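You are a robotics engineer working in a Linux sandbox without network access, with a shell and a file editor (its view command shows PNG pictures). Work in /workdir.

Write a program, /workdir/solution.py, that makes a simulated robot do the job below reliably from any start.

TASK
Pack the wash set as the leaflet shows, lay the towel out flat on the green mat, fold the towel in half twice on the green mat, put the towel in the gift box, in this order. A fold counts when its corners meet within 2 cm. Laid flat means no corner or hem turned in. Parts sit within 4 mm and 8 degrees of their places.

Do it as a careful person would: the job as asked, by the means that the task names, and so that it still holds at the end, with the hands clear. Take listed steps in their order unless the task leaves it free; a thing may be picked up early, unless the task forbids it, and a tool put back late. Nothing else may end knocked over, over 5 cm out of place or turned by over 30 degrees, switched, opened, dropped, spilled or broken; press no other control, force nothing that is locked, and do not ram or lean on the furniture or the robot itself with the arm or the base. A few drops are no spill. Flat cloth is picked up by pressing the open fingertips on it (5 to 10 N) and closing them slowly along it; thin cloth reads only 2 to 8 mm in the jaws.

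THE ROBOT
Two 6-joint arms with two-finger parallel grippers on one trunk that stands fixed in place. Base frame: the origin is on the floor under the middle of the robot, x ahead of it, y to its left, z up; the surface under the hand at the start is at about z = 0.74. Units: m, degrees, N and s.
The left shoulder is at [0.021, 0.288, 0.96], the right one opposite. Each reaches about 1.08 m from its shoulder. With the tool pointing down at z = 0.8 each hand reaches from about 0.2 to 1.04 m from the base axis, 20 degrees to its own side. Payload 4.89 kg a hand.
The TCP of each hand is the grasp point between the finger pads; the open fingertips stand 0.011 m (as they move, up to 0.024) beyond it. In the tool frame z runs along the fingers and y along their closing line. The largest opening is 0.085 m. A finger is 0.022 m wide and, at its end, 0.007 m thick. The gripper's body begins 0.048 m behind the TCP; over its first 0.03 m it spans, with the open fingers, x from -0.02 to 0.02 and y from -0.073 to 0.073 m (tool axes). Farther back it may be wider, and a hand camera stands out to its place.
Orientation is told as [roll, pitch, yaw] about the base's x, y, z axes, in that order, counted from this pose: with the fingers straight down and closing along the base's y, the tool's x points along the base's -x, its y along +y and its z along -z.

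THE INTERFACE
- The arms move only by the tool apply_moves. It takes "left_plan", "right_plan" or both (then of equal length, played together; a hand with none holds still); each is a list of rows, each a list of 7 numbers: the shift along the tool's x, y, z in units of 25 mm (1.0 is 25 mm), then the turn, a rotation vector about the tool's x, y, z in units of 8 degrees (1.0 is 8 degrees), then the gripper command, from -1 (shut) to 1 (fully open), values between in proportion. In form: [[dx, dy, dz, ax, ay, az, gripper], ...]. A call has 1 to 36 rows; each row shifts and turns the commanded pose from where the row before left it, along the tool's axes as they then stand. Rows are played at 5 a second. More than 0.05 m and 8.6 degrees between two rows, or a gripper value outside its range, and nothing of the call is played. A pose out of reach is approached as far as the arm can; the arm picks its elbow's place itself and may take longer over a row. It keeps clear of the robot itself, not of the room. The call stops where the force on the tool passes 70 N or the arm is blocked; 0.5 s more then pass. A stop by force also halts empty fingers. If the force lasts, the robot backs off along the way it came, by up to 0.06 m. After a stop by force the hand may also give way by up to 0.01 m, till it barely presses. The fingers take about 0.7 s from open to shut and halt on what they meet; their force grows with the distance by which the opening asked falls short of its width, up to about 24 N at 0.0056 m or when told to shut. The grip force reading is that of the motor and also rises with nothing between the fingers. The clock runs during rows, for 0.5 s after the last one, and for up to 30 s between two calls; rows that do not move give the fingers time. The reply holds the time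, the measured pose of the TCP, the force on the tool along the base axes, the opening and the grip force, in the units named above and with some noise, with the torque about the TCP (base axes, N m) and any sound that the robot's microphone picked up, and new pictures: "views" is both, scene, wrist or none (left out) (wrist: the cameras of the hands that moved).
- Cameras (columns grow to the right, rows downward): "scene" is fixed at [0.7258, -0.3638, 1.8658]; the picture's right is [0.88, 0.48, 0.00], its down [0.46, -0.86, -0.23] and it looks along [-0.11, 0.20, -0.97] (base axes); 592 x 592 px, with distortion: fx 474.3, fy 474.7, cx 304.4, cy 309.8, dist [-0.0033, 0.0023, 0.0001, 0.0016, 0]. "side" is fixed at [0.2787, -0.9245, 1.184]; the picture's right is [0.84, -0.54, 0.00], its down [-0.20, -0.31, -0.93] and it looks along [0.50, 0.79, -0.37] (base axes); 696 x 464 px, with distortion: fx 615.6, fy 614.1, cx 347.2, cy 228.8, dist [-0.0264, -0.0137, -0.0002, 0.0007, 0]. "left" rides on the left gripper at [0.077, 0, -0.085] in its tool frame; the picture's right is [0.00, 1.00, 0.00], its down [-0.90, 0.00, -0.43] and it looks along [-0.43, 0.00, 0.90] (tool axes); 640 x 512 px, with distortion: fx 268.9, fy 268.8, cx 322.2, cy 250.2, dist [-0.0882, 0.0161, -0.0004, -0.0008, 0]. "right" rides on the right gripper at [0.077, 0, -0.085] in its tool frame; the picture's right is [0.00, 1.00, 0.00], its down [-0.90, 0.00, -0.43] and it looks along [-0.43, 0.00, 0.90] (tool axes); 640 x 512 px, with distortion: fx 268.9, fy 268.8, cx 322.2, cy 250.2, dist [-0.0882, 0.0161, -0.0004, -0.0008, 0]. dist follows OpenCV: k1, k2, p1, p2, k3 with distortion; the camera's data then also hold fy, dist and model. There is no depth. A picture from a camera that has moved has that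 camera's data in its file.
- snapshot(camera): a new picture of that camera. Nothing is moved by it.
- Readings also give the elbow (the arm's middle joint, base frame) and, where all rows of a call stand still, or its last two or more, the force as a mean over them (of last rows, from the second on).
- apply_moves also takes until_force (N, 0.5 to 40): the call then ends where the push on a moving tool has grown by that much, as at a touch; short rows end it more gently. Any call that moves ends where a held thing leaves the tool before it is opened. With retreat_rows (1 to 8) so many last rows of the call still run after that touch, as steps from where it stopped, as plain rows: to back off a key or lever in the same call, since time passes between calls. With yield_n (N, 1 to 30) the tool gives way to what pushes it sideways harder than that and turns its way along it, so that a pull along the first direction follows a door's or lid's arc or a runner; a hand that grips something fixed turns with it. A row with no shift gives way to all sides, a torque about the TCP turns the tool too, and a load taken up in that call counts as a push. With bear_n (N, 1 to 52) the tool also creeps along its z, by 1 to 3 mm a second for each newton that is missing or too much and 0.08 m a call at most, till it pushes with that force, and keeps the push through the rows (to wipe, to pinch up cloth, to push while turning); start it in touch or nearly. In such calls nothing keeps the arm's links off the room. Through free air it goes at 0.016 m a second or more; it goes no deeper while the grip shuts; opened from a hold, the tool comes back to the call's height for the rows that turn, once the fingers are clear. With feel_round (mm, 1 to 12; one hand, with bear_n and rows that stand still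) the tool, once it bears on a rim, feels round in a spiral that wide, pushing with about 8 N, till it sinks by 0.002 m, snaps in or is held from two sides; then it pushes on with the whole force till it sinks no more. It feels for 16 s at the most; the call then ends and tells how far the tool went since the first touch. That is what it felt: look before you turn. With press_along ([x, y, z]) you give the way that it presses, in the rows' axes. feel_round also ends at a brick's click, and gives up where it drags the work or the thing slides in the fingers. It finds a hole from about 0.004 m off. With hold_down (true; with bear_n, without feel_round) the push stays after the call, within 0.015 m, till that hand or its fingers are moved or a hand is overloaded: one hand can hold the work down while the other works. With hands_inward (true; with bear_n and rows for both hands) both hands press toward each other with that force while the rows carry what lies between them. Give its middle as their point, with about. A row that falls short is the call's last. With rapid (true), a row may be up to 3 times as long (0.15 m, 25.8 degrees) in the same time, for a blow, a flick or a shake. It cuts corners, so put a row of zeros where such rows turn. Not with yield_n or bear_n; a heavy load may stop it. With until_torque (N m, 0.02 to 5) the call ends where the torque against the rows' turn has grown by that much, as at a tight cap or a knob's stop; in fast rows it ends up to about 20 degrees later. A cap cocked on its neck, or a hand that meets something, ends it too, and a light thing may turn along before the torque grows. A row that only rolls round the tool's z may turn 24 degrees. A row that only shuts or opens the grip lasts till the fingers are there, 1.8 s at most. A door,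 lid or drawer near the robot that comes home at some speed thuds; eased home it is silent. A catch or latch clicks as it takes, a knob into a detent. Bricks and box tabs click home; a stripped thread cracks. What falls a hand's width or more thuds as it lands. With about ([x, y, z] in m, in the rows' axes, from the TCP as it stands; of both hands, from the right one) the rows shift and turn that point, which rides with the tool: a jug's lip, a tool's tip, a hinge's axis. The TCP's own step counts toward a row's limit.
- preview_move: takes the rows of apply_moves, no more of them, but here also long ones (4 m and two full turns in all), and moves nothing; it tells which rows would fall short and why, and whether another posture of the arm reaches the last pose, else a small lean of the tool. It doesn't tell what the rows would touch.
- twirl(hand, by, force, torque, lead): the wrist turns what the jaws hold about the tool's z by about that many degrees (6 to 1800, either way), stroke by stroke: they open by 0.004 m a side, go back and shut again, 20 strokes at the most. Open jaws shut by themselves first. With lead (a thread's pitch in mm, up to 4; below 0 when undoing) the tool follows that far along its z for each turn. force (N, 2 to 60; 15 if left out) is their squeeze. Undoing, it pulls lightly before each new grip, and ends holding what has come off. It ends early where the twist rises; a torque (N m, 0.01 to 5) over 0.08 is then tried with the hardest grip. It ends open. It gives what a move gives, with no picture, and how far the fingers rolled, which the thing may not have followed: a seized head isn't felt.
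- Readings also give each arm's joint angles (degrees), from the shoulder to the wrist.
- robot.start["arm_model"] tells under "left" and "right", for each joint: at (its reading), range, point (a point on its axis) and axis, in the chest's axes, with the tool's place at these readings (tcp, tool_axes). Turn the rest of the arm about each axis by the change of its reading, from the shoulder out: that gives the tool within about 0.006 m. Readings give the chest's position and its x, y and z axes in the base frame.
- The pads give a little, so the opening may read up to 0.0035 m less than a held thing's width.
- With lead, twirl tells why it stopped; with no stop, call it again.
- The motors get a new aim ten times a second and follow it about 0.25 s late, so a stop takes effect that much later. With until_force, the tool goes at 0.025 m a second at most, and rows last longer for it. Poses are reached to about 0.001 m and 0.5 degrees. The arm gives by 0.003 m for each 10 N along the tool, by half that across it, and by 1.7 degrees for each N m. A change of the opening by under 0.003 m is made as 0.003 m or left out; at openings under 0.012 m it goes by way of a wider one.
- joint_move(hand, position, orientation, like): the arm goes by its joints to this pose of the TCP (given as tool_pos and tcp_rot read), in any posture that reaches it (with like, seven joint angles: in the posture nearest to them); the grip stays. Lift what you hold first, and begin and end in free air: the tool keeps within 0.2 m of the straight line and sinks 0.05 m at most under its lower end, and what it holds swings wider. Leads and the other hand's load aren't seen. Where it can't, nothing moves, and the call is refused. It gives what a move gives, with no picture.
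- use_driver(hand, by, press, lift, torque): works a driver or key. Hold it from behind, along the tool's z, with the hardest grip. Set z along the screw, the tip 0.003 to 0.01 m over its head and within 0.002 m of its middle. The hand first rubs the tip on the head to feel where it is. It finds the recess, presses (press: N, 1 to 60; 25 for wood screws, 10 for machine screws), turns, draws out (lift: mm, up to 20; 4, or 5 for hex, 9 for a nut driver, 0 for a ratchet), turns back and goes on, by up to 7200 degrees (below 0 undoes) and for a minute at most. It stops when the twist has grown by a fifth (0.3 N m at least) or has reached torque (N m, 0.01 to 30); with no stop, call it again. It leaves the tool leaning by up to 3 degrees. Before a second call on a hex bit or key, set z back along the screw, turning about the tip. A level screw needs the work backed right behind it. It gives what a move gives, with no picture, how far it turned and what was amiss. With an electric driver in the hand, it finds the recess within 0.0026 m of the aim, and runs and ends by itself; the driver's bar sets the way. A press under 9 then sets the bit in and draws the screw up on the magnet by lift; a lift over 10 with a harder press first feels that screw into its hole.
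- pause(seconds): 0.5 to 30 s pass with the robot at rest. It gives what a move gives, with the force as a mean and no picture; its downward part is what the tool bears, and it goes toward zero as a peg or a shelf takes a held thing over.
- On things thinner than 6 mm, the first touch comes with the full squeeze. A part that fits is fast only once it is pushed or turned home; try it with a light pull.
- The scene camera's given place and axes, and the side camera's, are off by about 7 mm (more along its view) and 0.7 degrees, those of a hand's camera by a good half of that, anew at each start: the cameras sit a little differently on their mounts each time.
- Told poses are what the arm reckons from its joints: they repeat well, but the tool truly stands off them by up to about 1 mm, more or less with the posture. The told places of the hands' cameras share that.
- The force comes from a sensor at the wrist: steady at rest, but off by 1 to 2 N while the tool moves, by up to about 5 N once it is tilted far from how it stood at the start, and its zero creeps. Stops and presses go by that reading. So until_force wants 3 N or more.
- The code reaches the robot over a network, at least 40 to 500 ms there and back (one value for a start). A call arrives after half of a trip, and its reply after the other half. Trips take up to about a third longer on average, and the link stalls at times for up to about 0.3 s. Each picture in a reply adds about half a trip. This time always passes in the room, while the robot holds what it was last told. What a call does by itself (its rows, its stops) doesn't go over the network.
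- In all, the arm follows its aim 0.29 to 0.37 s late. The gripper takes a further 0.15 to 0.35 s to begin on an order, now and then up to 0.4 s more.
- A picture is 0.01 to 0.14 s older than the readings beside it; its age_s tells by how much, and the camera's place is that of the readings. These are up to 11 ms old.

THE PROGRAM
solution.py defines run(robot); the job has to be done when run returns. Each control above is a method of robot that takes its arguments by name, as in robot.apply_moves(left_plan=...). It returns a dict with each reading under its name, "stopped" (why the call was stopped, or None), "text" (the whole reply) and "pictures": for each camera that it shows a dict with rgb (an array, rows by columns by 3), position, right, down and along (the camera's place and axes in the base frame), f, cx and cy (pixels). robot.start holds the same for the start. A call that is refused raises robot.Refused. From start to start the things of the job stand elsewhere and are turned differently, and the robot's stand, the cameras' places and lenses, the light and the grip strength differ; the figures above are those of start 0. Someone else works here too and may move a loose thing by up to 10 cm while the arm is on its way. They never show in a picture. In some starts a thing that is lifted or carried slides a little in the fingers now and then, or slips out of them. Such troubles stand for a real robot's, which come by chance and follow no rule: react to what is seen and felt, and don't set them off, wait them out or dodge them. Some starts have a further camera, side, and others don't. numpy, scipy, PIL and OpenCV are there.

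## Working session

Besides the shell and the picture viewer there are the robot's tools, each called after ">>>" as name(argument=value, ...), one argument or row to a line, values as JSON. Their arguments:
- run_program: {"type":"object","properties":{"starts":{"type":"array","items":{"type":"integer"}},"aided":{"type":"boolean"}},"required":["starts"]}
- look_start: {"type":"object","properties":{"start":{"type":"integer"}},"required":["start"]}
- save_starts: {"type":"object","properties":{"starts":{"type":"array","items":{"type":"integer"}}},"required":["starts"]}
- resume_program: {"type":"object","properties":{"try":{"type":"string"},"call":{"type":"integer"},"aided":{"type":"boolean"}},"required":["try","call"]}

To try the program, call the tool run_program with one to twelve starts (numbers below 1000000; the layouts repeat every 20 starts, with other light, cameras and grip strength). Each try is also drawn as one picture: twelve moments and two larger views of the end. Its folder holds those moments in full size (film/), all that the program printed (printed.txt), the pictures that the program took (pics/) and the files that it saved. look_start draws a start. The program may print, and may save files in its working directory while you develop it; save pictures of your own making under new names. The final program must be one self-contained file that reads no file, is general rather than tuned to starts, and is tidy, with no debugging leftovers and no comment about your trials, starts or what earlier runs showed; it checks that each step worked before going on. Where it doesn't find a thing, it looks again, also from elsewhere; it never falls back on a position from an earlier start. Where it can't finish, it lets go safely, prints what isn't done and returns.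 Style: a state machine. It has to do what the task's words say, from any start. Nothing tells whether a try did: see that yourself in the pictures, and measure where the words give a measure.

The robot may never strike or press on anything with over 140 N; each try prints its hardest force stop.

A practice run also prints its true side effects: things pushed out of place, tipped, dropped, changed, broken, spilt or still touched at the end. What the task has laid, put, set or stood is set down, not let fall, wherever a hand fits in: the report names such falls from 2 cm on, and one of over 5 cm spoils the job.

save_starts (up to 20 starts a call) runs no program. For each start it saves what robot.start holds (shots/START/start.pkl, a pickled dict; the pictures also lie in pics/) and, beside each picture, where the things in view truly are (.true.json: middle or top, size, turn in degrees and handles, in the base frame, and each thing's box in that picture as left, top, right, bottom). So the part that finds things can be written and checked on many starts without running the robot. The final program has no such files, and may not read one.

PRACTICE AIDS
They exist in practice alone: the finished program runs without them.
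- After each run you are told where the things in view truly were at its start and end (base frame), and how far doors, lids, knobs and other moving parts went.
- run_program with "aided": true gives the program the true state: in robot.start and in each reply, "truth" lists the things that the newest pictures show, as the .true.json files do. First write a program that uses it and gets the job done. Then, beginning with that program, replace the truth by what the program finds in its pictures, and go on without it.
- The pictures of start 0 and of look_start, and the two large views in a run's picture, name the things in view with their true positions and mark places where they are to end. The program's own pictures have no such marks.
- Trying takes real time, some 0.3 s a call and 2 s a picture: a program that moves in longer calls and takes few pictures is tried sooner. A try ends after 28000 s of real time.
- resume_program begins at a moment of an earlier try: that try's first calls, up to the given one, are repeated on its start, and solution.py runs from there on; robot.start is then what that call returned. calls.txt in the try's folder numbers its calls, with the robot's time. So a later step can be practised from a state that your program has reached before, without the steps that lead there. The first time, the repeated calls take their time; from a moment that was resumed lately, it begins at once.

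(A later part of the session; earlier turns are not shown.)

```bash
cd /workdir; cat src/b_marks.py src/c_items.py
```

```text
# ---------------------------------------------------------------- box, mat and camera mounts

BOX_HALF = np.array([0.11, 0.17])
BOX_FLOOR = TABLE + 0.004
BOX_RIM = TABLE + 0.04
INSERT_TOP = TABLE + 0.026
MAT_HALF = np.array([0.185, 0.19])
MAT_TOP = TABLE + 0.002

# The leaflet's plan from above: each pocket's middle in the box, and its radius or half sides.
POCKETS = {
    'mug': ((0.068, -0.078), (0.0262,)),
    'shampoo': ((0.068, -0.142), (0.01655,)),
    'toothpaste': ((-0.008, -0.061), (0.01305,)),
    'toothbrush': ((-0.008, -0.102), (0.0086, 0.0106)),
    'shower gel': ((-0.008, -0.144), (0.01655,)),
    'soap': ((-0.074, -0.076), (0.0123, 0.0263)),
    'floss': ((-0.074, -0.139), (0.0093, 0.0193)),
}


def rim(centre, half, count):
    """Points on a circle or a rectangle, with their outward normals."""
    if len(half) == 1:
        normals = np.array([direction(360 * i / count) for i in range(count)])
        return centre + normals * half[0], normals
    normals = np.repeat([[1.0, 0.0], [0.0, 1.0], [-1.0, 0.0], [0.0, -1.0]], count // 4, axis=0)
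    along = np.tile(np.linspace(-0.75, 0.75, count // 4), 4)[:, None]
    return centre + (normals + along * normals[:, ::-1]) * half, normals


def within(points, centre, half):
    if len(half) == 1:
        return np.linalg.norm(points - centre, axis=-1) < half[0]
    return (abs(points - centre) < half).all(axis=-1)


def redness(rgb):
    rgb = rgb.astype(np.float32)
    return rgb[..., 0] - rgb[..., 1]


def lightness(rgb):
    return rgb.astype(np.float32).mean(axis=-1)


def box_colours(points):
    picture = np.empty(points.shape[:-1] + (3,), np.float32)
    picture[:] = (140, 105, 65)
    picture[within(points, (0, 0), BOX_HALF)] = (25, 75, 80)
    picture[within(points, (0, -0.1045), (0.106, 0.0615))] = (170, 160, 140)
    for pocket in POCKETS.values():
        picture[within(points, *pocket)] = (40, 60, 60)
    return picture


def mat_colours(points):
    return np.where(within(points, (0, 0), MAT_HALF)[..., None], (45, 100, 70), (140, 105, 65)).astype(np.float32)


@dataclass
class Mark:
    """A flat thing of known outline; `contrast` rises along the outline's normals."""
    height: float
    half: np.ndarray
    colours: callable
    contrast: callable
    points: np.ndarray
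    normals: np.ndarray


def insert_mark(names):
    points, normals = zip(*[rim(*POCKETS[name], 28) for name in names])
    return Mark(INSERT_TOP, BOX_HALF, box_colours, lightness, np.vstack(points), np.vstack(normals))


MAT = Mark(MAT_TOP, MAT_HALF, mat_colours, redness, *rim((0, 0), MAT_HALF, 120))


def search_mark(view, mark, centre=(0.8, -0.05), half=(0.45, 0.8), cell=0.003):
    """The rough pose of a mark in one picture, and how well it matches there (up to 1)."""
    grid = grid_round(centre, half, cell)
    above = view.plan(view.rgb, grid, mark.height).astype(np.float32)
    patch = grid_round((0, 0), mark.half + 0.015, cell)
    best = (None, -1.0)
    for yaw in range(-24, 25, 2):
        match = cv2.matchTemplate(above, mark.colours(to_local(np.array([0, 0, yaw]), patch)), cv2.TM_CCOEFF_NORMED)
        _, score, _, (col, row) = cv2.minMaxLoc(match)
        if score > best[1]:
            best = (np.array([*(grid[row, col] - patch[0, 0]), yaw]), score)
    return best


def find_edges(view, mark, place, reach):
    """Pixels at which the mark's outline is seen, and which of its points they belong to."""
    offsets = np.linspace(-reach, reach, 41)
    lines = to_base(place, mark.points[:, None] + mark.normals[:, None] * offsets[:, None])
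    pixels = view.project(at_height(lines, mark.height))
    profile = map_coordinates(mark.contrast(view.rgb), [pixels[..., 1], pixels[..., 0]], order=3)
    slope = gaussian_filter1d(profile, 0.0006 / (offsets[1] - offsets[0]), axis=1, order=1, mode='nearest')
    peak = slope.argmax(axis=1)
    good = view.shows(pixels).all(axis=1) & (peak > 1) & (peak < 39) & (profile[:, -1] > profile[:, 0] + 12)
    return pixels[good, peak[good]], good


def fit_mark(views, mark, place, reaches, calibrate=False):
    """Fits the mark's pose, and if asked the camera's mount, to the outline in these views.

    Returns pose, mount and the share of the outline in sight that agrees with them.
    """
    def seen(x):
        return [view.remounted(x[3:] / 1000) for view in views] if calibrate else views

    def pose(x):
        return place + x[:3] * (0.001, 0.001, 0.3)

    def misfit(x):
        gaps = [((to_local(pose(x), view.on_plane(pixels, mark.height)) - mark.points[good])
                 * mark.normals[good]).sum(axis=1) for view, (pixels, good) in zip(seen(x), edges)]
        return np.concatenate([1000 * np.concatenate(gaps), (0.02, 0.02, 0.02 if calibrate else 0.2) * x[:3], 0.1 * x[3:]])

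    x = np.zeros(9 if calibrate else 3)
    for reach in reaches:
        edges = [find_edges(view, mark, pose(x), reach) for view in seen(x)]
        x = least_squares(misfit, x, loss='cauchy', f_scale=150 * reach).x
    agreeing = (abs(misfit(x)[:-len(x)]) < 300 * reaches[-1]).sum()
    outline = at_height(to_base(pose(x), mark.points), mark.height)
    in_sight = sum(view.shows(view.project(outline)[None]).sum() for view in seen(x))
    return pose(x), x[3:] / 1000, agreeing / max(in_sight, 8)


# ---------------------------------------------------------------- the wash set

@dataclass
class Item:
    """A part of the wash set, standing on its foot with its long side along x."""
    pieces: tuple     # convex pieces, each a stack of rings (height, half length, half thickness)
    squareness: int   # exponent of the rings' superellipse: 2 is round
    bands: tuple      # (from height, to height, colour) on its sides
    lid: str          # colour seen from above
    grips: tuple      # (jaws' angle to the long side or None for any, width, fingertips' height)

    @property
    def height(self):
        return self.pieces[-1][-1][0]

    @property
    def rings(self):
        return np.array([ring for piece in self.pieces for ring in piece])

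    @property
    def is_round(self):
        return self.grips[0][0] is None

    def ring(self, z, half_x, half_y, count=40):
        u = np.array([direction(360 * i / count) for i in range(count)])
        u /= (abs(u) ** self.squareness).sum(axis=1, keepdims=True) ** (1 / self.squareness)
        return at_height(u * (half_x, half_y), z)


def bottle(colour):
    body = ((0, 0.015, 0.015), (0.002, 0.016, 0.016), (0.069, 0.016, 0.016), (0.075, 0.013, 0.013))
    cap = ((0.078, 0.0108, 0.0108), (0.092, 0.0108, 0.0108))
    bands = ((0.006, 0.018, colour), (0.026, 0.056, 'white'), (0.067, 0.075, colour), (0.08, 0.09, 'white'))
    return Item((body, cap), 2, bands, 'white', ((None, 0.032, 0.046), (None, 0.0216, 0.079)))


ITEMS = {
    'shampoo': bottle('green'),
    'mug': Item((((0, 0.0238, 0.0238), (0.003, 0.025, 0.025), (0.09, 0.029, 0.029)),), 2,
                ((0.01, 0.088, 'pink'),), 'pink', ((None, 0.058, 0.066),)),
    'shower gel': bottle('orange'),
    'toothpaste': Item((((0, 0.0122, 0.0122), (0.025, 0.0125, 0.0125), (0.06, 0.0145, 0.0086),
                         (0.106, 0.018, 0.0008)),), 2, ((0.004, 0.05, 'blue'), (0.062, 0.1, 'white')), None,
                       ((90, 0.009, 0.082), (0, 0.036, 0.082))),
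    'toothbrush': Item((((0, 0.0097, 0.008), (0.113, 0.0097, 0.008), (0.115, 0.009, 0.0073)),), 6,
                       ((0.004, 0.08, 'teal'), (0.09, 0.113, 'white')), 'white',
                       ((90, 0.016, 0.085), (0, 0.02, 0.085))),
    'floss': Item((((0, 0.0183, 0.0084), (0.058, 0.0183, 0.0084)),), 100, ((0.02, 0.056, 'purple'),), 'purple',
                  ((0, 0.037, 0.036), (90, 0.017, 0.04))),
    'soap': Item((((0, 0.0253, 0.0115), (0.066, 0.0253, 0.0115)),), 100, ((0.018, 0.064, 'yellow'),), 'yellow',
                 ((0, 0.051, 0.044), (90, 0.023, 0.046))),
}
LEAFLET_STEPS = (('shampoo', 'mug'), ('shower gel', 'toothpaste', 'toothbrush'), ('floss', 'soap'))
JAW_PLAY = 0.011
CAMERA_POINTS = np.array([(x, y, -0.098) for x in (-0.04, 0.04, 0.07, 0.1) for y in (-0.03, 0, 0.03)])


def upright(place, foot=TABLE):
    return at_height(place, foot), turn(UP, place[2])


def place_of(pose):
    return np.array([*pose[0][:2], heading(pose[1][:, 0])])


def body_of(item, pose):
    return [pose[0] + np.vstack([item.ring(*ring) for ring in piece]) @ pose[1].T for piece in item.pieces]


def seat(box, name):
    """The item's pose in its pocket; long sides run along the box."""
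    return upright([*to_base(box, POCKETS[name][0]), box[2] - 90], BOX_FLOOR)


def clearance(points, others):
    """The least room that these points have, on their way straight down, from standing items."""
    room = 0.02
    for name, pose in others.items():
        item = ITEMS[name]
        rings = item.rings
        heights = points[:, 2] - pose[0][2]
        half = np.stack([np.interp(heights, rings[:, 0], np.maximum.accumulate(rings[::-1, k])[::-1])
                         for k in (1, 2)], axis=1)
        radius = half.min(axis=1) * (item.squareness == 2)
        outside = abs(to_local(place_of(pose), points)) - half + radius[:, None]
        beside = np.linalg.norm(np.maximum(outside, 0), axis=1) + np.minimum(outside.max(axis=1), 0) - radius
        room = min(room, np.maximum(beside, heights - item.height).min())
    return room


@dataclass
class Grasp:
    """How an item is taken and put: the hand's tilt and its yaw at both ends."""
    width: float
    height: float
    tilt: float
    pick_yaw: float = 0.0
    put_yaw: float = 0.0

    def hand_pose(self, foot, yaw):
        R = tool(yaw, self.tilt)
        pads = foot + UP * (self.height + 0.01)
        return tcp_for(pads + 0.01 * R[:, 2], R, self.width), R

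    def cost(self, foot, yaw, others, lift):
        p, R = self.hand_pose(foot, yaw)
        if abs(yaw) > 140 or not within_reach('right', p + lift * UP, R):
            return math.inf
        points = np.vstack([finger_points(self.width + JAW_PLAY), CAMERA_POINTS]) + UP * tip_reach(self.width)
        room = clearance(p + points @ R.T, others)
        return 1000 * max(0.005 - room, 0) + 100 * max(0.012 - room, 0) + abs(yaw) / 200


def plan_grasp(name, pose, goal, standing, packed):
    """The grip that leaves most room to the neighbours, both on the table and in the box."""
    yaw_now, yaw_goal = place_of(pose)[2], place_of(goal)[2]
    best = (math.inf, None)
    for rank, (angle, width, height) in enumerate(ITEMS[name].grips):
        if angle is None:
            pairs = [(range(-120, 121, 10), range(-90, 91, 10))]
        else:
            flips = (0,) if name == 'toothbrush' else (0, 180)
            pairs = [([yaw], [wrap(yaw + wrap(yaw_goal - yaw_now, 180) + flip) for flip in flips])
                     for yaw in (wrap(yaw_now + angle + 90), wrap(yaw_now + angle - 90))]
        for tilt in range(0, 31, 5):
            grasp = Grasp(width, height, tilt)
            for pick_yaws, put_yaws in pairs:
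                pick = min((grasp.cost(pose[0], yaw, standing, 0.13), yaw) for yaw in pick_yaws)
                put = min((grasp.cost(goal[0], yaw, packed, 0.065), yaw) for yaw in put_yaws)
                cost = pick[0] + put[0] + rank + tilt / 5
                if cost < best[0]:
                    best = (cost, Grasp(width, height, tilt, pick[1], put[1]))
    return best[1]
```

```bash
cd /workdir; cat src/d_see.py src/e_cloth.py
```

```text
# ---------------------------------------------------------------- seeing the wash set

def outline_of(item, pose, view):
    """Points (in the item's axes) on its silhouette and top rim, with their normals in the picture."""
    p, R = pose
    covered = np.zeros_like(view.hidden)
    top = item.ring(*item.rings[-1])
    eye = (view.position - p) @ R
    facing = (np.cross(np.roll(top, -1, axis=0) - top, UP) * (eye - top)).sum(axis=1) > 0
    points, normals = [], []
    for piece in item.pieces[::-1]:
        cloud = np.vstack([item.ring(*ring) for ring in piece])
        hull = cloud[cv2.convexHull(view.project(p + cloud @ R.T).astype(np.float32), returnPoints=False)[:, 0]]
        edges = list(zip(hull, np.roll(hull, -1, axis=0)))
        if not points and item.lid in ('white', 'yellow', 'purple') and eye[2] > item.height:
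            edges += list(zip(top[facing], np.roll(top, -1, axis=0)[facing]))
        a, b = np.array(edges).transpose(1, 0, 2)
        span = view.project(p + b @ R.T) - view.project(p + a @ R.T)
        length = np.linalg.norm(span, axis=1) + 1e-9
        ends = np.cumsum(length)
        run = np.arange(0.5, ends[-1], max(1.0, ends[-1] / 130))
        k = np.searchsorted(ends, run)
        along = b[k] + (a[k] - b[k]) * ((ends[k] - run) / length[k])[:, None]
        pixels = view.project(p + along @ R.T)[None]
        free = (view.shows(pixels) & (view.sample(covered, pixels) == 0))[0]
        points.append(along[free])
        normals.append((span[k] / length[k, None])[free][:, ::-1] * (1, -1))
        covered |= view.silhouette([p + cloud @ R.T], 1)
    return np.vstack(points), np.vstack(normals)


def climb(score, spread, rounds=9, count=300):
    """Maximises a function of many candidates at once by the cross-entropy method."""
    rng = np.random.default_rng(0)
    mean, cov = np.zeros(len(spread)), np.diag(np.square(spread))
    for _ in range(rounds):
        tried = rng.multivariate_normal(mean, cov, count, check_valid='ignore')
        best = tried[np.argsort(-score(tried))[:count // 10]]
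        mean, cov = best.mean(axis=0), 1.8 * np.cov(best.T)
    return mean


def fit_item(item, sightings, spread, pivot=0.0, stiffness=0.002):
    """Fits the item's outline to the pictures' edges.

    Each sighting is a view and the item's supposed pose in it. `spread` tells how far the item may
    be shifted (mm) and turned (degrees, about a point `pivot` up its axis) in its own axes.
    Returns the pose relative to the supposed one, and the mean strength of the edges found.
    """
    spread = np.array(spread, float)
    images = [cv2.GaussianBlur(view.rgb.astype(np.float32), (0, 0), 0.7) for view, _ in sightings]

    def poses(x):
        R = Rotation.from_rotvec(x[:, 3:], degrees=True).as_matrix()
        return x[:, :3] / 1000 + pivot * (UP - R[:, :, 2]), R

    def strength(x, gap):
        shift, spin = poses(x)
        found = []
        for (view, (p, R)), image, (points, normals) in zip(sightings, images, outlines):
            if len(points):
                pixels = view.project(p + (shift[:, None] + points @ spin.transpose(0, 2, 1)) @ R.T)
                outer, inner = (view.sample(image, pixels + normals * side) for side in (gap, -gap))
                contrast = np.linalg.norm(outer - inner, axis=-1) / (np.linalg.norm(outer + inner, axis=-1) + 60)
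                found.append(contrast / (contrast + 0.1))
        return np.hstack(found).mean(axis=1) if found else np.zeros(len(x))

    x = np.zeros(6)
    for share, gap in ((1.0, 2.0), (0.3, 1.0)):
        (shift,), (spin,) = poses(x[None])
        outlines = [outline_of(item, compose(pose, (shift, spin)), view) for view, pose in sightings]
        x = x + climb(lambda dx: strength(x + dx, gap)
                      - stiffness * np.square((x + dx) / (spread + 1e-6)).sum(axis=1), spread * share)
    (shift,), (spin,) = poses(x[None])
    return (shift, spin), strength(x[None], 1.0)[0]


# Middle and spread of each colour as log(red/green), log(blue/green), counted from the insert's.
COLOURS = {
    'pink': ((0.44, 0.14), (0.1, 0.11)), 'green': ((-0.6, -0.55), (0.3, 0.22)),
    'orange': ((0.6, -0.9), (0.17, 0.35)), 'blue': ((-0.2, 0.6), (0.22, 0.25)),
    'purple': ((0.12, 0.56), (0.08, 0.16)), 'teal': ((-0.8, 0.04), (0.25, 0.07)),
    'yellow': ((0.05, -0.48), (0.05, 0.09)), 'white': ((-0.03, 0.05), (0.07, 0.11)),
}


def chroma(rgb):
    level = np.log(np.asarray(rgb, np.float32) + 5)
    return level[..., ::2] - level[..., 1:2]


def likeness(view, colour, white):
    middle, spread = COLOURS[colour]
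    rgb = cv2.GaussianBlur(view.rgb, (0, 0), 0.8)
    overexposed = rgb.max(axis=-1, keepdims=True) > 235
    off = (chroma(rgb) - white - middle) / spread / np.where(overexposed, 1.8, 1.0)
    return np.exp(-0.5 * np.square(off).sum(axis=-1) ** 2 / 4).astype(np.float32)


def skin(item):
    """Points on the item's surface, their normals, and which of them are white."""
    rings = item.rings
    rows = []
    for low, high, colour in item.bands:
        for z in np.linspace(low, high, max(2, round((high - low) / 0.012))):
            half = [np.interp(z, rings[:, 0], rings[:, k]) for k in (1, 2)]
            for point in item.ring(z, *half, count=12):
                slope = np.sign(point[:2]) * abs(point[:2] / half) ** (min(item.squareness, 6) - 1) / half
                rows.append((point * (0.92, 0.92, 1), at_height(unit(slope), 0.0), colour == 'white'))
    if item.lid:
        rows += [(point, UP, item.lid == 'white') for point in item.ring(*rings[-1] * (1, 0.7, 0.7), count=6)]
    return [np.array(column) for column in zip(*rows)]


class Finder:
    """Looks for an item by its colours in a set of views."""

    def __init__(self, item, views, white):
        self.item, self.views = item, views
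        self.skin = skin(item)
        self.maps = [np.dstack([likeness(view, colour, white) for colour in (item.bands[0][2], 'white')])
                     for view in views]

    def match(self, feet, R):
        """How well the item, turned by R, would fit the colours with its foot at each place."""
        points, normals, is_white = self.skin
        normals = normals @ R.T
        points = feet[:, None] + points @ R.T
        sums = np.zeros((2, 3, len(feet)))
        for view, maps in zip(self.views, self.maps):
            rays = view.position - points
            facing = (rays * normals).sum(axis=-1) / np.linalg.norm(rays, axis=-1)
            on, beside = view.project(points), view.project(points + 0.006 * normals)
            front, flank = np.maximum(facing, 0) * view.shows(on), (abs(facing) < 0.3) * view.shows(beside)
            own = view.sample(maps, on)
            for k, (weight, value) in enumerate(((front * ~is_white, own[..., 0]), (front * is_white, own[..., 1]),
                                                 (flank * ~is_white, view.sample(maps, beside)[..., 0]))):
                sums[:, k] += (weight * value).sum(axis=1), weight.sum(axis=1)
        tinted, white, spill = sums[0] / (sums[1] + 0.3)
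        return (tinted - 0.7 * spill) * (0.4 + 0.6 * white if is_white.any() else 1.0)

    def refine(self, pose, reach):
        """Fits a pose that rests on the table to the edges; returns it with its merit (up to 1)."""
        level = np.round(abs(pose[1][2]))
        swing = 0 if self.item.is_round and level[2] else 2 * reach
        change, edges = fit_item(self.item, [(view, pose) for view in self.views],
                                 [*(reach * (1 - level)), *(swing * level)], self.item.height / 2)
        pose = compose(pose, change)
        return pose, edges * max(self.match(pose[0][None], pose[1])[0], 0) ** 0.5

    def guesses(self, spots, attitudes):
        """Score, foot and rotation for each attitude, with the item's middle over each spot."""
        for R, middle in attitudes:
            feet = at_height(spots, TABLE + middle) - R[:, 2] * self.item.height / 2
            yield self.match(feet, R), feet, R

    def search(self, spots, attitudes):
        """The best pose over one of the spots; an attitude is a rotation and the middle's height."""
        spots = spots.reshape(-1, 2)
        likely = np.max([guess[0] for guess in self.guesses(spots, attitudes[::3])], axis=0)
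        options = []
        for _ in range(5):
            peak = spots[likely.argmax()]
            likely[np.linalg.norm(spots - peak, axis=-1) < 0.04] = -1
            near = grid_round(peak, (0.012, 0.012), 0.002).reshape(-1, 2)
            found = [(scores.max(), feet[scores.argmax()], R) for scores, feet, R in self.guesses(near, attitudes)]
            options += sorted(found, key=lambda option: -option[0])[:2]
        top = max(option[0] for option in options)
        fits = [self.refine(option[1:], 5.0) for option in options if option[0] >= top - 0.6 * abs(top)]
        return self.refine(max(fits, key=lambda fit: fit[1])[0], 2.0)

    def standing(self, spots):
        yaws = (0,) if self.item.is_round else range(0, 180, 15)
        return self.search(spots, [(turn(UP, yaw), self.item.height / 2) for yaw in yaws])


# ---------------------------------------------------------------- seeing the towel

TOWEL = 0.30
LAYER = 0.006
TABLE_EDGE = -0.22        # the table's near edge, counted from the mat's middle


class Outline:
    """The towel's outline from above: points 2 mm apart, anticlockwise."""

    def __init__(self, points):
        points = gaussian_filter1d(points, 1.5, axis=0, mode='wrap')
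        area = cv2.contourArea(points.astype(np.float32), True)
        ring = np.vstack([points, points[:1]])[::1 if area > 0 else -1]
        run = np.concatenate([[0], np.cumsum(np.linalg.norm(np.diff(ring, axis=0), axis=1))])
        self.points = np.stack([np.interp(np.arange(0, run[-1], 0.002), run, column) for column in ring.T], axis=1)
        self.area = abs(area)
        moments = cv2.moments(self.points.astype(np.float32) * 1000)
        self.middle = np.array([moments['m10'], moments['m01']]) / moments['m00'] / 1000

    def vertices(self, span=7):
        """Index and turning angle of each outward corner."""
        before = self.points - np.roll(self.points, span, axis=0)
        after = np.roll(before, -span, axis=0)
        angle = wrap(np.degrees(np.arctan2(*after.T[::-1]) - np.arctan2(*before.T[::-1])))
        peaks = (angle > 25) & (angle >= maximum_filter1d(angle, 2 * span + 1, mode='wrap'))
        return [(i, angle[i]) for i in np.flatnonzero(peaks)]

    def inward(self, i, span=15):
        """The direction that halves the corner at this index."""
        legs = self.points[[i - span, (i + span) % len(self.points)]] - self.points[i]
        return unit(unit(legs[0]) + unit(legs[1]))

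    def near_hem(self):
        """Right and left end of the best straight stretch that faces the robot, or None."""
        best = (0.06, None)
        for (i, _), (k, _) in itertools.permutations(self.vertices(), 2):
            stretch = np.roll(self.points, -i, axis=0)[:(k - i) % len(self.points) + 1]
            left, right = stretch[0], stretch[-1]
            length, skew = np.linalg.norm(left - right), abs(wrap(heading(left - right) - 90))
            bow = abs((stretch - right) @ left_of(unit(left - right))).max()
            score = length - 4 * max(bow - 0.007, 0) - skew / 400
            if 0.17 < length < 1.05 * TOWEL and skew < 55 and score > best[0]:
                best = (score, (right, left))
        return best[1]

    def edge(self, point, inward):
        """Where a finger that comes along `inward` toward this point meets the cloth."""
        offsets = self.points - point
        lane = (abs(offsets @ left_of(inward)) < 0.01) & (np.linalg.norm(offsets, axis=1) < 0.06)
        return point + inward * (offsets[lane] @ inward).min(initial=0.06)

    def corners(self):
        """Near right, far right, far left and near left corner, taking the shape for a rectangle."""
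        yaw = wrap(cv2.minAreaRect(self.points.astype(np.float32) * 1000)[2], 90)
        return np.array([self.points[(self.points @ direction(yaw + angle)).argmax()] for angle in (-135, -45, 45, 135)])

    def sides(self):
        """Lengths of the right, far, left and near side."""
        corners = self.corners()
        return np.linalg.norm(np.roll(corners, -1, axis=0) - corners, axis=1)

    def folds(self):
        """0, 1 or 2 for the shape of a flat, a halved or a quartered towel; None for any other."""
        sides = self.sides() / TOWEL
        if self.area < 0.9 * (sides[0] + sides[2]) * (sides[1] + sides[3]) / 4 * TOWEL ** 2:
            return None
        whole, half = sides > 0.943, (sides > 0.42) & (sides < 0.56)
        if whole.all() and self.area > 0.94 * TOWEL ** 2:
            return 0
        if half[::2].all() and whole[1::2].all():
            return 1
        return 2 if half.all() else None

    def agrees(self, view, point, z):
        """Whether this view shows the cloth round a point where the outline has it."""
        grid = grid_round(point, (0.036, 0.036), 0.002)
        ring = self.points.astype(np.float32)
        depth = np.array([[cv2.pointPolygonTest(ring, tuple(xy), True) for xy in row] for row in grid])
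        telling = (abs(depth) > 0.008) & view.shows(view.project(at_height(grid, z)))
        return (telling & ((depth > 0) != cloth_mask(view, grid, z))).sum() <= 0.1 * telling.sum()


def cloth_mask(view, grid, z):
    """Which points of a level grid are yellower than the table."""
    rgb = view.plan(cv2.GaussianBlur(view.rgb.astype(np.float32), (0, 0), 0.6), grid, z)
    red, blue = np.moveaxis(chroma(rgb), -1, 0)
    warm = (red > -0.02) & (rgb[..., 0] > 40) & (view.plan(view.hidden, grid, z) == 0)
    yellow = -red - blue
    wood = np.percentile(yellow[warm], 20) if warm.any() else 0.0
    return warm & (yellow > min(wood + 0.25, 0.55))


def find_towel(view, mat, z):
    """The outline of the largest yellow patch on the table, taken to lie at height z, or None."""
    grid = to_base(mat, grid_round((0.055, 0.03), (0.27, 0.54), 0.001))
    mask = cloth_mask(view, grid, z).astype(np.uint8)
    disc = cv2.getStructuringElement(cv2.MORPH_ELLIPSE, (5, 5))
    mask = cv2.morphologyEx(cv2.morphologyEx(mask, cv2.MORPH_OPEN, disc), cv2.MORPH_CLOSE, disc)
    contours, _ = cv2.findContours(mask, cv2.RETR_EXTERNAL, cv2.CHAIN_APPROX_NONE)
    largest = max(contours, key=cv2.contourArea, default=None)
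    if largest is None or cv2.contourArea(largest) < 8000:
        return None
    return Outline(grid[largest[:, 0, 1], largest[:, 0, 0]])
```

```bash
cd /workdir; cat src/f_pack.py
```

```text
# ---------------------------------------------------------------- the job: packing

PARKED = {hand: (np.array([0.42, 0.55 * SIDE[hand], 1.08]), tool(), OPEN) for hand in HANDS}
CRUISE = 0.9              # height of the empty hand over the standing items
CARRY = TABLE + 0.128     # height of a carried item's foot
FOUND = 0.14              # least merit of an item that counts as seen
HOPS = [np.zeros(2)] + [radius * direction(360 * (i * stride) / count)
                        for radius, count, stride in ((0.0012, 6, 1), (0.0023, 11, 4), (0.0034, 16, 7))
                        for i in range(count)]


class Worker:
    """What all states share. A state is a method that acts and returns the next state."""

    def __init__(self, robot):
        self.arms = Arms(robot)
        self.tries = {}

    def attempt(self, what, limit):
        """Counts a try at something and gives up when there have been too many."""
        self.tries[what] = self.tries.get(what, 0) + 1
        if self.tries[what] > limit:
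            raise Failed(f'could not {what}')
        return self.tries[what] - 1


class Packer(Worker):
    """Puts the wash set into its pockets with the right hand."""

    def __init__(self, robot):
        super().__init__(robot)
        self.box = self.white = None
        self.standing, self.packed = {}, []
        self.name = self.grasp = self.held = None

    def seats(self):
        return {name: seat(self.box, name) for name in self.packed}

    def find_box(self):
        arms = self.arms
        count = self.attempt('find the gift box', 5)
        if count == 0:
            views = [View(arms.robot.start['pictures'][camera]) for camera in ('scene', 'right')]
        else:
            lookout = ([0.5 + 0.1 * (count % 2), -0.15 * count, 1.08], tool(), OPEN)
            arms.move(step(left=PARKED['left'], right=lookout))
            views = [arms.look('right'), arms.look('scene')]
        self.box, score = max((search_mark(view, insert_mark(POCKETS)) for view in views), key=lambda r: r[1])
        return self.calibrate if score > 0.58 else self.find_box

    def calibrate(self):
        """Looks at the pockets from several sides, to learn both their place and the camera's."""
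        arms, mark = self.arms, insert_mark(POCKETS)
        arms.move(step(left=PARKED['left'], right=(at_height(to_base(self.box, (-0.1, -0.1)), 0.99), tool(), OPEN)))
        views = [arms.look('right')]
        rough, score = search_mark(views[0], mark, self.box[:2], (0.28, 0.34), 0.002)
        if score < 0.5:
            return self.find_box
        for yaw in (70, 0, -70):
            arms.go('right', (at_height(to_base(rough, (-0.035, -0.104)), CRUISE), tool(yaw), OPEN))
            views.append(arms.look('right'))
        self.box, mount, share = fit_mark(views, mark, rough, (0.009, 0.006, 0.004, 0.002, 0.002), calibrate=True)
        if share < 0.7:
            arms.rise('right', 1.0)
            return self.find_box
        arms.mount['right'] = mount
        bare = to_base(self.box, grid_round((0.025, -0.11), (0.006, 0.04), 0.002))
        self.white = chroma(np.median(views[2].remounted(mount).plan(views[2].rgb, bare, INSERT_TOP), axis=(0, 1)))
        return self.survey

    def survey(self):
        """Finds the items that are still to be packed."""
        arms = self.arms
        count = self.attempt('find the wash set', 14)
        arms.rise('right', CRUISE)
        views = []
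        for y in (-0.22, -0.04, 0.14):
            spot = to_base(self.box, (-0.21 + 0.05 * (count % 3), y + 0.04 * (count % 2)))
            arms.go('right', (at_height(spot, 0.985), tool(), OPEN), speed=0.24)
            views.append(arms.look('right'))
        self.track_box(views[1])
        spots = to_base(self.box, grid_round((-0.06, 0.02), (0.21, 0.33), 0.006))
        self.standing = {}
        for name in ITEMS:
            if name not in self.packed:
                pose, merit = Finder(ITEMS[name], views, self.white).standing(spots)
                if merit > FOUND:
                    self.standing[name] = pose
        return self.choose_item

    def track_box(self, view, held=()):
        """Updates the box's pose from the empty pockets; False if they are not to be seen."""
        view = view.remounted(self.arms.mount['right'])
        view.hide([*held, *(cloud for name, pose in self.seats().items() for cloud in body_of(ITEMS[name], pose))], 2)
        mark = insert_mark([name for name in POCKETS if name not in self.packed])
        box, _, share = fit_mark([view], mark, self.box, (0.005, 0.003, 0.002, 0.0015))
        if share < 0.6:
            rough, _ = search_mark(view, mark, self.box[:2], (0.26, 0.32), 0.002)
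            box, _, share = fit_mark([view], mark, rough, (0.008, 0.005, 0.003, 0.002, 0.0015))
        if share >= 0.6:
            self.box = box
        return share >= 0.6

    def choose_item(self):
        due = [[name for name in names if name not in self.packed] for names in LEAFLET_STEPS]
        if not any(due):
            return self.after_packing
        seen = [name for name in next(filter(None, due)) if name in self.standing]
        if not seen:
            return self.survey
        self.name = seen[0]
        return self.approach

    def plan(self):
        others = {name: pose for name, pose in self.standing.items() if name != self.name}
        self.grasp = plan_grasp(self.name, self.standing[self.name], seat(self.box, self.name), others, self.seats())
        if self.grasp is None:
            raise Failed(f'the {self.name} is out of reach')
        return self.grasp.hand_pose(self.standing[self.name][0], self.grasp.pick_yaw)

    def approach(self):
        """Hovers over the item and makes sure that it and its neighbours are still there."""
        arms, item = self.arms, ITEMS[self.name]
        count = self.attempt(f'take the {self.name}', 6)
        p, R = self.plan()
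        arms.rise('right', CRUISE)
        arms.go('right', (at_height(p, CRUISE), R, self.grasp.width + JAW_PLAY), speed=0.24)
        view = arms.look('right')
        before = self.standing[self.name]
        pose, merit = Finder(item, [view], self.white).refine(before, 2.0)
        if merit < FOUND or np.linalg.norm(pose[0] - before[0]) > 0.005:
            return self.survey
        self.standing[self.name] = pose
        for name, other in self.standing.items():
            near = 0 < np.linalg.norm(other[0] - pose[0]) < 0.12
            in_sight = view.shows(view.project(np.vstack(body_of(ITEMS[name], other)))[None]).mean() > 0.8
            if count == 0 and near and in_sight and Finder(ITEMS[name], [view], self.white).refine(other, 1.0)[1] < 0.06:
                return self.survey
        return self.take

    def take(self):
        arms, pose = self.arms, self.standing[self.name]
        p, R = self.plan()
        width = self.grasp.width
        arms.go('right', (at_height(p, CRUISE), R, width + JAW_PLAY))
        if arms.go('right', (p, R, None), speed=0.025, until_force=6):
            arms.grip('right', max(width - 0.009, 0.0))
            if abs(arms.gap('right') - width) < 0.004:
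                foot, axes = compose(inverse(arms.pose('right')), pose)
                twist = heading(R[:, 0]) - heading(pose[1][:, 0])
                axes = axes @ turn(UP, twist if ITEMS[self.name].is_round else 0)
                self.held = (foot * (1, 0, 1), axes)
                return self.carry
            arms.grip('right', width + JAW_PLAY)
        return self.survey

    def holding(self):
        return self.arms.gap('right') > self.grasp.width - 0.0055

    def hand_for(self, foot, R):
        return foot - R @ self.held[0], R, None

    def sighting(self):
        view = self.arms.look('right')
        return view, self.arms.pose('right')

    def fit_held(self, sightings):
        """Corrects the item's pose in the hand; it may have slid between the fingers."""
        item = ITEMS[self.name]
        across = abs(self.held[1][1]) > 0.7
        views = [(view, compose(hand, self.held)) for view, hand in sightings]
        fits = []
        for slide, lean, sink in ((1.5, 1.0, 0.15), (4.0, 4.0, 7.0)):
            spread = [*np.where(across[:2], 0.7, slide), sink, *np.where(across[:2], lean, 0.6), 1.0 - item.is_round]
            fits.append(fit_item(item, views, spread, self.grasp.height + 0.01))
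        change, _ = fits[1] if fits[1][1] > fits[0][1] + 0.045 else fits[0]
        self.held = compose(self.held, change)

    def carry(self):
        """Brings the item over its pocket and measures both there, in the same pictures."""
        arms, item = self.arms, ITEMS[self.name]
        R = tool(self.grasp.put_yaw, self.grasp.tilt)
        start = compose(arms.aim['right'], self.held)[0]
        goal = seat(self.box, self.name)[0]
        short = to_base(self.box, (min(POCKETS[self.name][0][0] - 0.06, -0.03), POCKETS[self.name][0][1]))
        lifted = arms.shift('right', UP * (CARRY - start[2]), speed=0.12)
        if not (lifted and arms.go('right', self.hand_for(at_height(short, CARRY), R)) and self.holding()):
            return self.lost
        first = self.sighting()
        self.track_box(first[0], body_of(item, compose(first[1], self.held)))
        moved = seat(self.box, self.name)[0] - goal
        if np.linalg.norm(moved) > 0.008:
            self.attempt('reach the gift box', 4)
            return self.carry
        if not arms.go('right', self.hand_for(at_height(goal, INSERT_TOP + 0.04), R), speed=0.12):
            return self.lost
        second = self.sighting()
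        self.fit_held([first, second])
        self.track_box(second[0], body_of(item, compose(second[1], self.held)))
        return self.insert

    def insert(self):
        """Lowers the item till it touches; where it lands on the pocket's rim, hops a little aside."""
        arms, item = self.arms, ITEMS[self.name]
        goal, axes = seat(self.box, self.name)
        R = tool(self.grasp.put_yaw, self.grasp.tilt)
        now = R @ self.held[1]
        lean = np.cross(now[:, 2], UP)
        if np.linalg.norm(lean) > 0.03:
            R = turn(lean, math.degrees(1)) @ R
        if not item.is_round:
            R = turn(UP, wrap(heading(axes[:, 0]) - heading(now[:, 0]), 180) / 2) @ R
        arms.go('right', self.hand_for(at_height(goal, INSERT_TOP + 0.008), R), speed=0.06)
        last = HOPS[0]
        for hop in HOPS:
            if hop is not last:
                arms.shift('right', UP * 0.003, at_height(hop - last, 0.0), speed=0.02)
            last = hop
            arms.shift('right', -UP * 0.036, speed=0.02, until_force=4)
            if not self.holding():
                return self.lost
            if compose(arms.pose('right'), self.held)[0][2] < INSERT_TOP - 0.006:
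                return self.set_down
        return self.put_back

    def set_down(self):
        arms = self.arms
        if compose(arms.pose('right'), self.held)[0][2] > BOX_FLOOR + 0.002:
            arms.shift('right', -UP * 0.018, speed=0.015, until_force=12)
        arms.grip('right', self.grasp.width + 0.008)
        arms.rise('right', CRUISE - 0.012, speed=0.1)
        self.held = None
        del self.standing[self.name]
        return self.check_seat

    def check_seat(self):
        arms, item = self.arms, ITEMS[self.name]
        view = arms.look('right')
        _, merit = Finder(item, [view], self.white).refine(seat(self.box, self.name), 0.7)
        arms.go('right', (at_height(arms.aim['right'][0] - (0.04, 0, 0), CRUISE), None, None))
        if merit < FOUND:
            return self.survey
        self.packed.append(self.name)
        return self.choose_item

    def put_back(self):
        """Stands the item where it was taken, to try again with a fresh grip."""
        arms = self.arms
        foot = self.standing[self.name][0]
        R = tool(self.grasp.pick_yaw, self.grasp.tilt)
        here = compose(arms.aim['right'], self.held)[0]
        arms.go('right', self.hand_for(at_height(here - (0.04, 0, 0), CARRY), arms.aim['right'][1]),
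                self.hand_for(at_height(foot, CARRY), R), self.hand_for(foot + 0.02 * UP, R), speed=0.12)
        arms.shift('right', -UP * 0.03, speed=0.02, until_force=4)
        return self.lost

    def lost(self):
        self.arms.grip('right', self.grasp.width + JAW_PLAY)
        self.held = None
        return self.survey
```

```bash
cd /workdir; cat src/g_towel.py
```

```text
# ---------------------------------------------------------------- the job: the towel

PINCH = 0.045             # opening at which a hem is pinched, and so the length that it rolls up
CLEAR = 0.002             # room between the fingertips and cloth that they pass over
P = dict(drop=0.0025, off4=0.008, anchor=0.0, sweep_w=0.024, sweep_z=0.002, sweep=0.06, lead=0.043, lead2=0.063, arc=0.08, w2=0.055, w4=0.07, grip2=0.065)
ARCS = dict(old=((0.06, 0.024), (0.25, 0.064), (0.5, 0.08), (0.72, 0.056), (0.88, 0.02), (1.0, 0.0)),
            round=((0.05, 0.03), (0.25, 0.075), (0.53, 0.09), (0.76, 0.075), (0.92, 0.04), (1.0, 0.0)),
            high=((0.03, 0.035), (0.22, 0.085), (0.53, 0.105), (0.78, 0.085), (0.94, 0.045), (1.0, 0.0)))


def poised(hand, xy, z, R, width=0.0, axis=None):
    """A target with the fingertips over xy, their lowest corner at height z.

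    The hand leans away from the shoulder, if need be about a given axis, as far as its reach demands.
    """
    across = at_height(-left_of(unit(np.asarray(xy) - (0.06, 0.42 * SIDE[hand]))), 0.0)
    axis = across if axis is None else axis * np.sign(axis @ across)
    for lean in range(0, 51, 2):
        Q = turn(axis, lean) @ R
        drop = 0.011 * abs(Q[2, 0]) + (width / 2 + 0.007) * abs(Q[2, 1])
        p = tcp_for(at_height(xy, z + drop), Q, width)
        if within_reach(hand, p, Q, 0.797):
            break
    return p, Q, width


def jaws_along(inward, yaw):
    """The yaw, near the given one, at which the jaws close along this direction."""
    return yaw + wrap(heading(inward) - 90 - yaw, 180)


@dataclass
class Hold:
    """A place on the cloth's edge and the way in which a hand takes it."""
    point: np.ndarray
    inward: np.ndarray
    yaw: float


class Job(Packer):
    """Spreads, folds and packs the towel once the wash set is in the box."""

    def __init__(self, robot):
        super().__init__(robot)
        self.mat = self.towel = None
        self.lay_aim = np.array([-0.012, -0.002])

    def after_packing(self):
        self.arms.rise('right', 0.95)
        return self.find_mat

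    def waiting(self):
        return at_height(to_base(self.mat, (-0.24, -0.36)), 1.0), tool(45), OPEN

    def find_mat(self):
        """Looks at the mat from several sides, to learn both its place and the left camera's."""
        arms = self.arms
        count = self.attempt('find the mat', 4)
        spot = to_base(self.box, (-0.1 - 0.05 * (count % 2), 0.4 + 0.06 * count))
        arms.move(step(left=poised('left', spot, 1.04, tool(), OPEN), right=PARKED['right']))
        views = [arms.look('left')]
        rough, score = search_mark(views[0], MAT, spot + (0.05, 0), (0.36, 0.4))
        if score < 0.4:
            return self.find_mat
        for x, y, z, yaw in ((-0.1, -0.06, 0.93, 50), (-0.04, 0.06, 0.95, -60), (-0.03, 0.22, 1.02, 0)):
            arms.go('left', poised('left', to_base(rough, (x, y)), z, tool(yaw), OPEN))
            views.append(arms.look('left'))
        self.mat, mount, share = fit_mark(views, MAT, rough, (0.014, 0.008, 0.005, 0.003), calibrate=True)
        if share < 0.5:
            return self.find_mat
        arms.mount['left'] = mount
        self.look_at_towel(aside=0.26)
        return self.judge_spread

    def look_at_towel(self, layers=1, aside=0.05):
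        """Takes the towel's outline from above; looks from elsewhere if it isn't in the picture's middle."""
        arms = self.arms
        for other in (0.25, 0.0, 0.4, -0.12, None):
            lookout = poised('left', to_base(self.mat, (-0.01, aside)), 1.04, tool(), OPEN)
            arms.move(step(left=lookout, right=self.waiting(), speed=0.24))
            self.towel = find_towel(arms.look('left'), self.mat, MAT_TOP + LAYER * (layers - 0.5))
            if self.towel:
                other = to_local(self.mat, self.towel.middle)[1]
                if abs(other - aside) < 0.16:
                    return
            aside = other
            if aside is None:
                break
        raise Failed('could not find the towel')

    def pinch(self, holds, width=PINCH, layers=1, level=False):
        """Presses one finger on the cloth and lets the other sweep its edge up against it."""
        arms = self.arms
        pressed = 0 if level else P['drop'] * layers
        above, near = {}, {}
        for hand, hold in holds.items():
            R = turn(at_height(-left_of(hold.inward), 0.0), math.degrees(pressed / width)) @ tool(hold.yaw)
            middle = hold.point + hold.inward * (width / 2 - 0.002)
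            near[hand] = poised(hand, middle, MAT_TOP + 0.002 + 0.0035 * layers, R, width, at_height(hold.inward, 0.0))
            above[hand] = poised(hand, middle, MAT_TOP + 0.07, R, width, at_height(hold.inward, 0.0))
        arms.move(step(**above, speed=0.24), step(**above), step(**near, speed=0.1))
        for _ in range(4):
            count = round(max(arms.gap(hand) for hand in holds) / 0.005) + 1
            plans = {}
            for hand in holds:
                widths = np.linspace(arms.gap(hand), min(arms.gap(hand), 0.013 * layers ** 0.5), count)
                plans[hand] = ([[0, 0, 0, 0, 0, 0, grip_command(widths[0])]] * 4
                               + [[0.004 * (-1) ** i, 0, 0, 0, 0, 0, grip_command(w)] for i, w in enumerate(widths[1:])]
                               + [[0, 0, 0, 0, 0, 0, -1]] * 3)
                arms.opening[hand] = 0.0
            if arms.play(plans, bear_n=7):
                break
        if all(self.has_cloth(hand) for hand in holds):
            return True
        self.let_go(holds, width)
        return False

    def has_cloth(self, hand):
        return 0.002 < self.arms.gap(hand) < 0.026

    def tips(self, hand):
        p, R = self.arms.pose(hand)
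        return (p + R[:, 2] * tip_reach(self.arms.gap(hand)))[:2]

    def let_go(self, hands, width=PINCH):
        arms = self.arms
        opened = {hand: (arms.aim[hand][0] + 0.001 * UP, None, width) for hand in hands}
        arms.move(step(**opened), step(**opened, rows=3),
                  step(**{hand: (arms.aim[hand][0] + 0.07 * UP, None, None) for hand in hands}, speed=0.1))

    def stroke_out(self, ends, outward, layers):
        """Opens the jaws on a hem that is rolled back over the cloth, and strokes it out flat."""
        z, width = MAT_TOP + layers * LAYER + P['sweep_z'], P['sweep_w'] * layers ** 0.3

        def leg(way, lift, **pace):
            return step(**{hand: poised(hand, xy + way * outward, z + lift, tool(yaw), width)
                           for hand, (xy, yaw) in ends.items()}, **pace)
        way = P['sweep'] + width / 2 - 0.012
        self.arms.move(leg(0, 0), leg(0, 0, rows=3), leg(way / 2, 0, speed=0.05), leg(way, 0, speed=0.05), leg(way - 0.01, 0.06, speed=0.12))

    def judge_spread(self):
        towel = self.towel
        local = to_local(self.mat, towel.points)
        on_mat = (abs(local) < MAT_HALF).all()
        if towel.sides().min() > 0.283 and towel.area > 0.94 * TOWEL ** 2:
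            if on_mat:
                return self.fold_first
            self.lay_aim = np.clip(self.lay_aim - 0.3 * to_local(self.mat, towel.middle), -0.02, 0.02)
        hem = towel.near_hem()
        if hem is not None and to_local(self.mat, hem[0])[1] < 0.0:
            return self.spread
        return self.drag

    def drag(self):
        """Pulls the heap open over the mat by the corner that is nearest to it."""
        self.attempt('pull the towel open', 6)
        towel = self.towel
        i, _ = max(towel.vertices(), key=lambda vertex: min(vertex[1], 90) / 900 - towel.points[vertex[0], 1])
        inward = towel.inward(i)
        hold = Hold(towel.points[i] + 0.002 * inward, inward, jaws_along(inward, 0))
        if self.pinch({'left': hold}):
            path = [(self.tips('left') - 0.02 * inward, 0.765, hold.yaw), (to_base(self.mat, (0.07, 0.0)), 0.765, 0),
                    (to_base(self.mat, (-0.035, -0.115)), 0.76, -35), (to_base(self.mat, (-0.05, -0.13)), 0.75, -35)]
            self.arms.go('left', *[poised('left', xy, z, tool(yaw)) for xy, z, yaw in path], speed=0.15)
            self.let_go(['left'])
        self.look_at_towel()
        return self.judge_spread

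    def near_holds(self, right, left):
        """Holds for both hands at the ends of a hem that faces the robot."""
        along = unit(left - right)
        inward = -left_of(along)
        return {hand: Hold(self.towel.edge(end - SIDE[hand] * 0.015 * along, inward), inward,
                           jaws_along(inward, -90 * SIDE[hand])) for hand, end in (('right', right), ('left', left))}

    def spread(self):
        """Lets the towel hang by a hem and draws it flat over the table's edge."""
        self.attempt('lay the towel flat', 7)
        holds = self.near_holds(*self.towel.near_hem())
        if self.pinch(holds):
            start = {hand: self.tips(hand) for hand in HANDS}
            span = np.linalg.norm(start['left'] - start['right'])
            right = self.lay_aim[1] - TOWEL / 2 + 0.017

            def ends(x):
                return {hand: (to_base(self.mat, (x, right + span * (hand == 'left'))), self.mat[2] - 90 * SIDE[hand])
                        for hand in HANDS}

            def leg(x, z, **pace):
                return step(**{hand: poised(hand, xy, z, tool(yaw)) for hand, (xy, yaw) in ends(x).items()}, **pace)
            last = self.lay_aim[0] + TOWEL / 2 - P['lead']
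            done = self.arms.move(step(**{hand: poised(hand, start[hand], 0.8, tool(holds[hand].yaw)) for hand in HANDS}, speed=0.12),
                                  leg(-0.16, 0.98), leg(TABLE_EDGE - 0.07, 1.0), leg(TABLE_EDGE - 0.06, 0.88, speed=0.15),
                                  leg(TABLE_EDGE + 0.02, 0.81, speed=0.15), leg(-0.05, 0.775, speed=0.15),
                                  leg(last - 0.03, 0.757, speed=0.12), leg(last, MAT_TOP + LAYER + CLEAR, speed=0.08))
            self.stroke_out(ends(last), direction(self.mat[2]), 1)
        self.look_at_towel()
        return self.judge_spread

    def fold_over(self, holds, goals, outward, layers):
        """Carries the pinched edge in an arc to the opposite edge and strokes it out there."""
        start = {hand: self.tips(hand) for hand in holds}
        yaws = {hand: jaws_along(outward, hold.yaw) for hand, hold in holds.items()}

        def arc(*stations):
            return self.arms.move(*[step(**{hand: poised(hand, start[hand] + share * (goals[hand] - start[hand]),
                                                         MAT_TOP + 2 * layers * LAYER + CLEAR + lift,
                                                         tool(hold.yaw + share * (yaws[hand] - hold.yaw)))
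                                            for hand, hold in holds.items()}, speed=0.12) for share, lift in stations])
        path = ARCS[P['arc%d' % layers]]
        arc(*path[:4])
        if layers == 1:
            goals = {hand: xy - outward * np.clip(5 * (self.arms.gap(hand) - 0.0048), -0.009, 0.009) for hand, xy in goals.items()}
        arc(*path[4:])
        self.stroke_out({hand: (goals[hand], yaws[hand]) for hand in holds}, outward, 2 * layers)

    def fold_first(self):
        self.attempt('fold the towel', 5)
        near_right, far_right, far_left, near_left = self.towel.corners()
        holds = self.near_holds(near_right, near_left)
        if not self.pinch(holds):
            self.look_at_towel()
            return self.judge_spread
        along = unit(far_left - far_right)
        outward = -left_of(along)
        half = np.linalg.norm(self.tips('left') - self.tips('right')) / 2
        goals = {hand: (far_left + far_right) / 2 + (SIDE[hand] * half - 0.004) * along - (P['lead'] + 0.005 * (hand == 'left')) * outward for hand in HANDS}
        self.fold_over(holds, goals, outward, 1)
        self.look_at_towel(2)
        return self.draw_near

    def draw_near(self):
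        """Slides the folded towel toward the robot with both hands, so that they can work on it upright."""
        arms = self.arms
        near_right, _, _, near_left = self.towel.corners()
        along = unit(near_left - near_right)
        spots = {hand: (near_right + near_left) / 2 + 0.1 * SIDE[hand] * along - 0.035 * left_of(along) for hand in HANDS}
        goals = {hand: to_base(self.mat, (-0.115, 0.1 * SIDE[hand] - 0.01)) for hand in HANDS}
        arms.move(*[step(**{hand: poised(hand, spots[hand], z, tool()) for hand in HANDS}, speed=speed)
                    for z, speed in ((0.82, 0.24), (MAT_TOP + 2 * LAYER + CLEAR, 0.1))])
        rest = [0, 0, 0, 0, 0, 0, -1]
        plans = {hand: [rest] * 5 + [[*(arms.aim[hand][1].T @ at_height(goals[hand] - spots[hand], 0.0) / 12 / 0.025), 0, 0, 0, -1]] * 12 + [rest]
                 for hand in HANDS}
        arms.play(plans, bear_n=3.5)
        arms.move(step(**{hand: (arms.aim[hand][0] + 0.07 * UP, None, None) for hand in HANDS}, speed=0.12))
        self.look_at_towel(2)
        return self.fold_second

    def fold_second(self):
        self.attempt('fold the towel again', 4)
        near_right, far_right, far_left, near_left = self.towel.corners()
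        outward = unit(far_right + near_right - far_left - near_left)
        point = self.towel.edge(far_left + P['grip2'] * unit(near_left - far_left), outward)
        holds = {'left': Hold(point, outward, jaws_along(outward, 0))}
        if self.pinch(holds, P['w2'], 2):
            goal = self.towel.edge(far_right + (P['grip2'] - 0.003) * unit(near_right - far_right), -outward) - (0.021 + 0.8 * P['w2']) * outward
            self.fold_over(holds, {'left': goal}, outward, 2)
            self.look_at_towel(4)
            return self.pack_towel
        self.look_at_towel(2)
        return self.fold_second

    def pack_towel(self):
        self.attempt('take the folded towel', 3)
        arms = self.arms
        near_right, far_right, far_left, near_left = self.towel.corners()
        inward = unit(far_left + near_left - far_right - near_right)
        hold = Hold(self.towel.edge((near_right + far_right) / 2 + P['off4'] * unit(far_right - near_right), inward), inward, jaws_along(inward, 0))
        arms.move(step(left=PARKED['left']))
        if not self.pinch({'right': hold}, P['w4'], 4):
            self.look_at_towel(4)
            return self.pack_towel
        start = self.tips('right')
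        R = tool(self.box[2])
        path = [(start + 0.01 * inward, 0.8, tool(hold.yaw)), (start + 0.03 * inward, 0.92, tool(hold.yaw))]
        path += [(to_base(self.box, (0.008, y)), z, R) for y, z in ((0.14, 0.92), (0.135, 0.875), (0.1, 0.83), (0.07, 0.79), (0.045, 0.76))]
        arms.go('right', *[poised('right', *point) for point in path[:3]], speed=0.12)
        self.probe('hang')
        arms.go('right', *[poised('right', *point) for point in path[3:]], speed=0.08)
        self.probe('laid')
        self.let_go(['right'], 0.06)
        arms.go('right', poised('right', to_base(self.box, (-0.02, 0.06)), 0.95, tool(), OPEN))
        arms.look('right')
        return None
```

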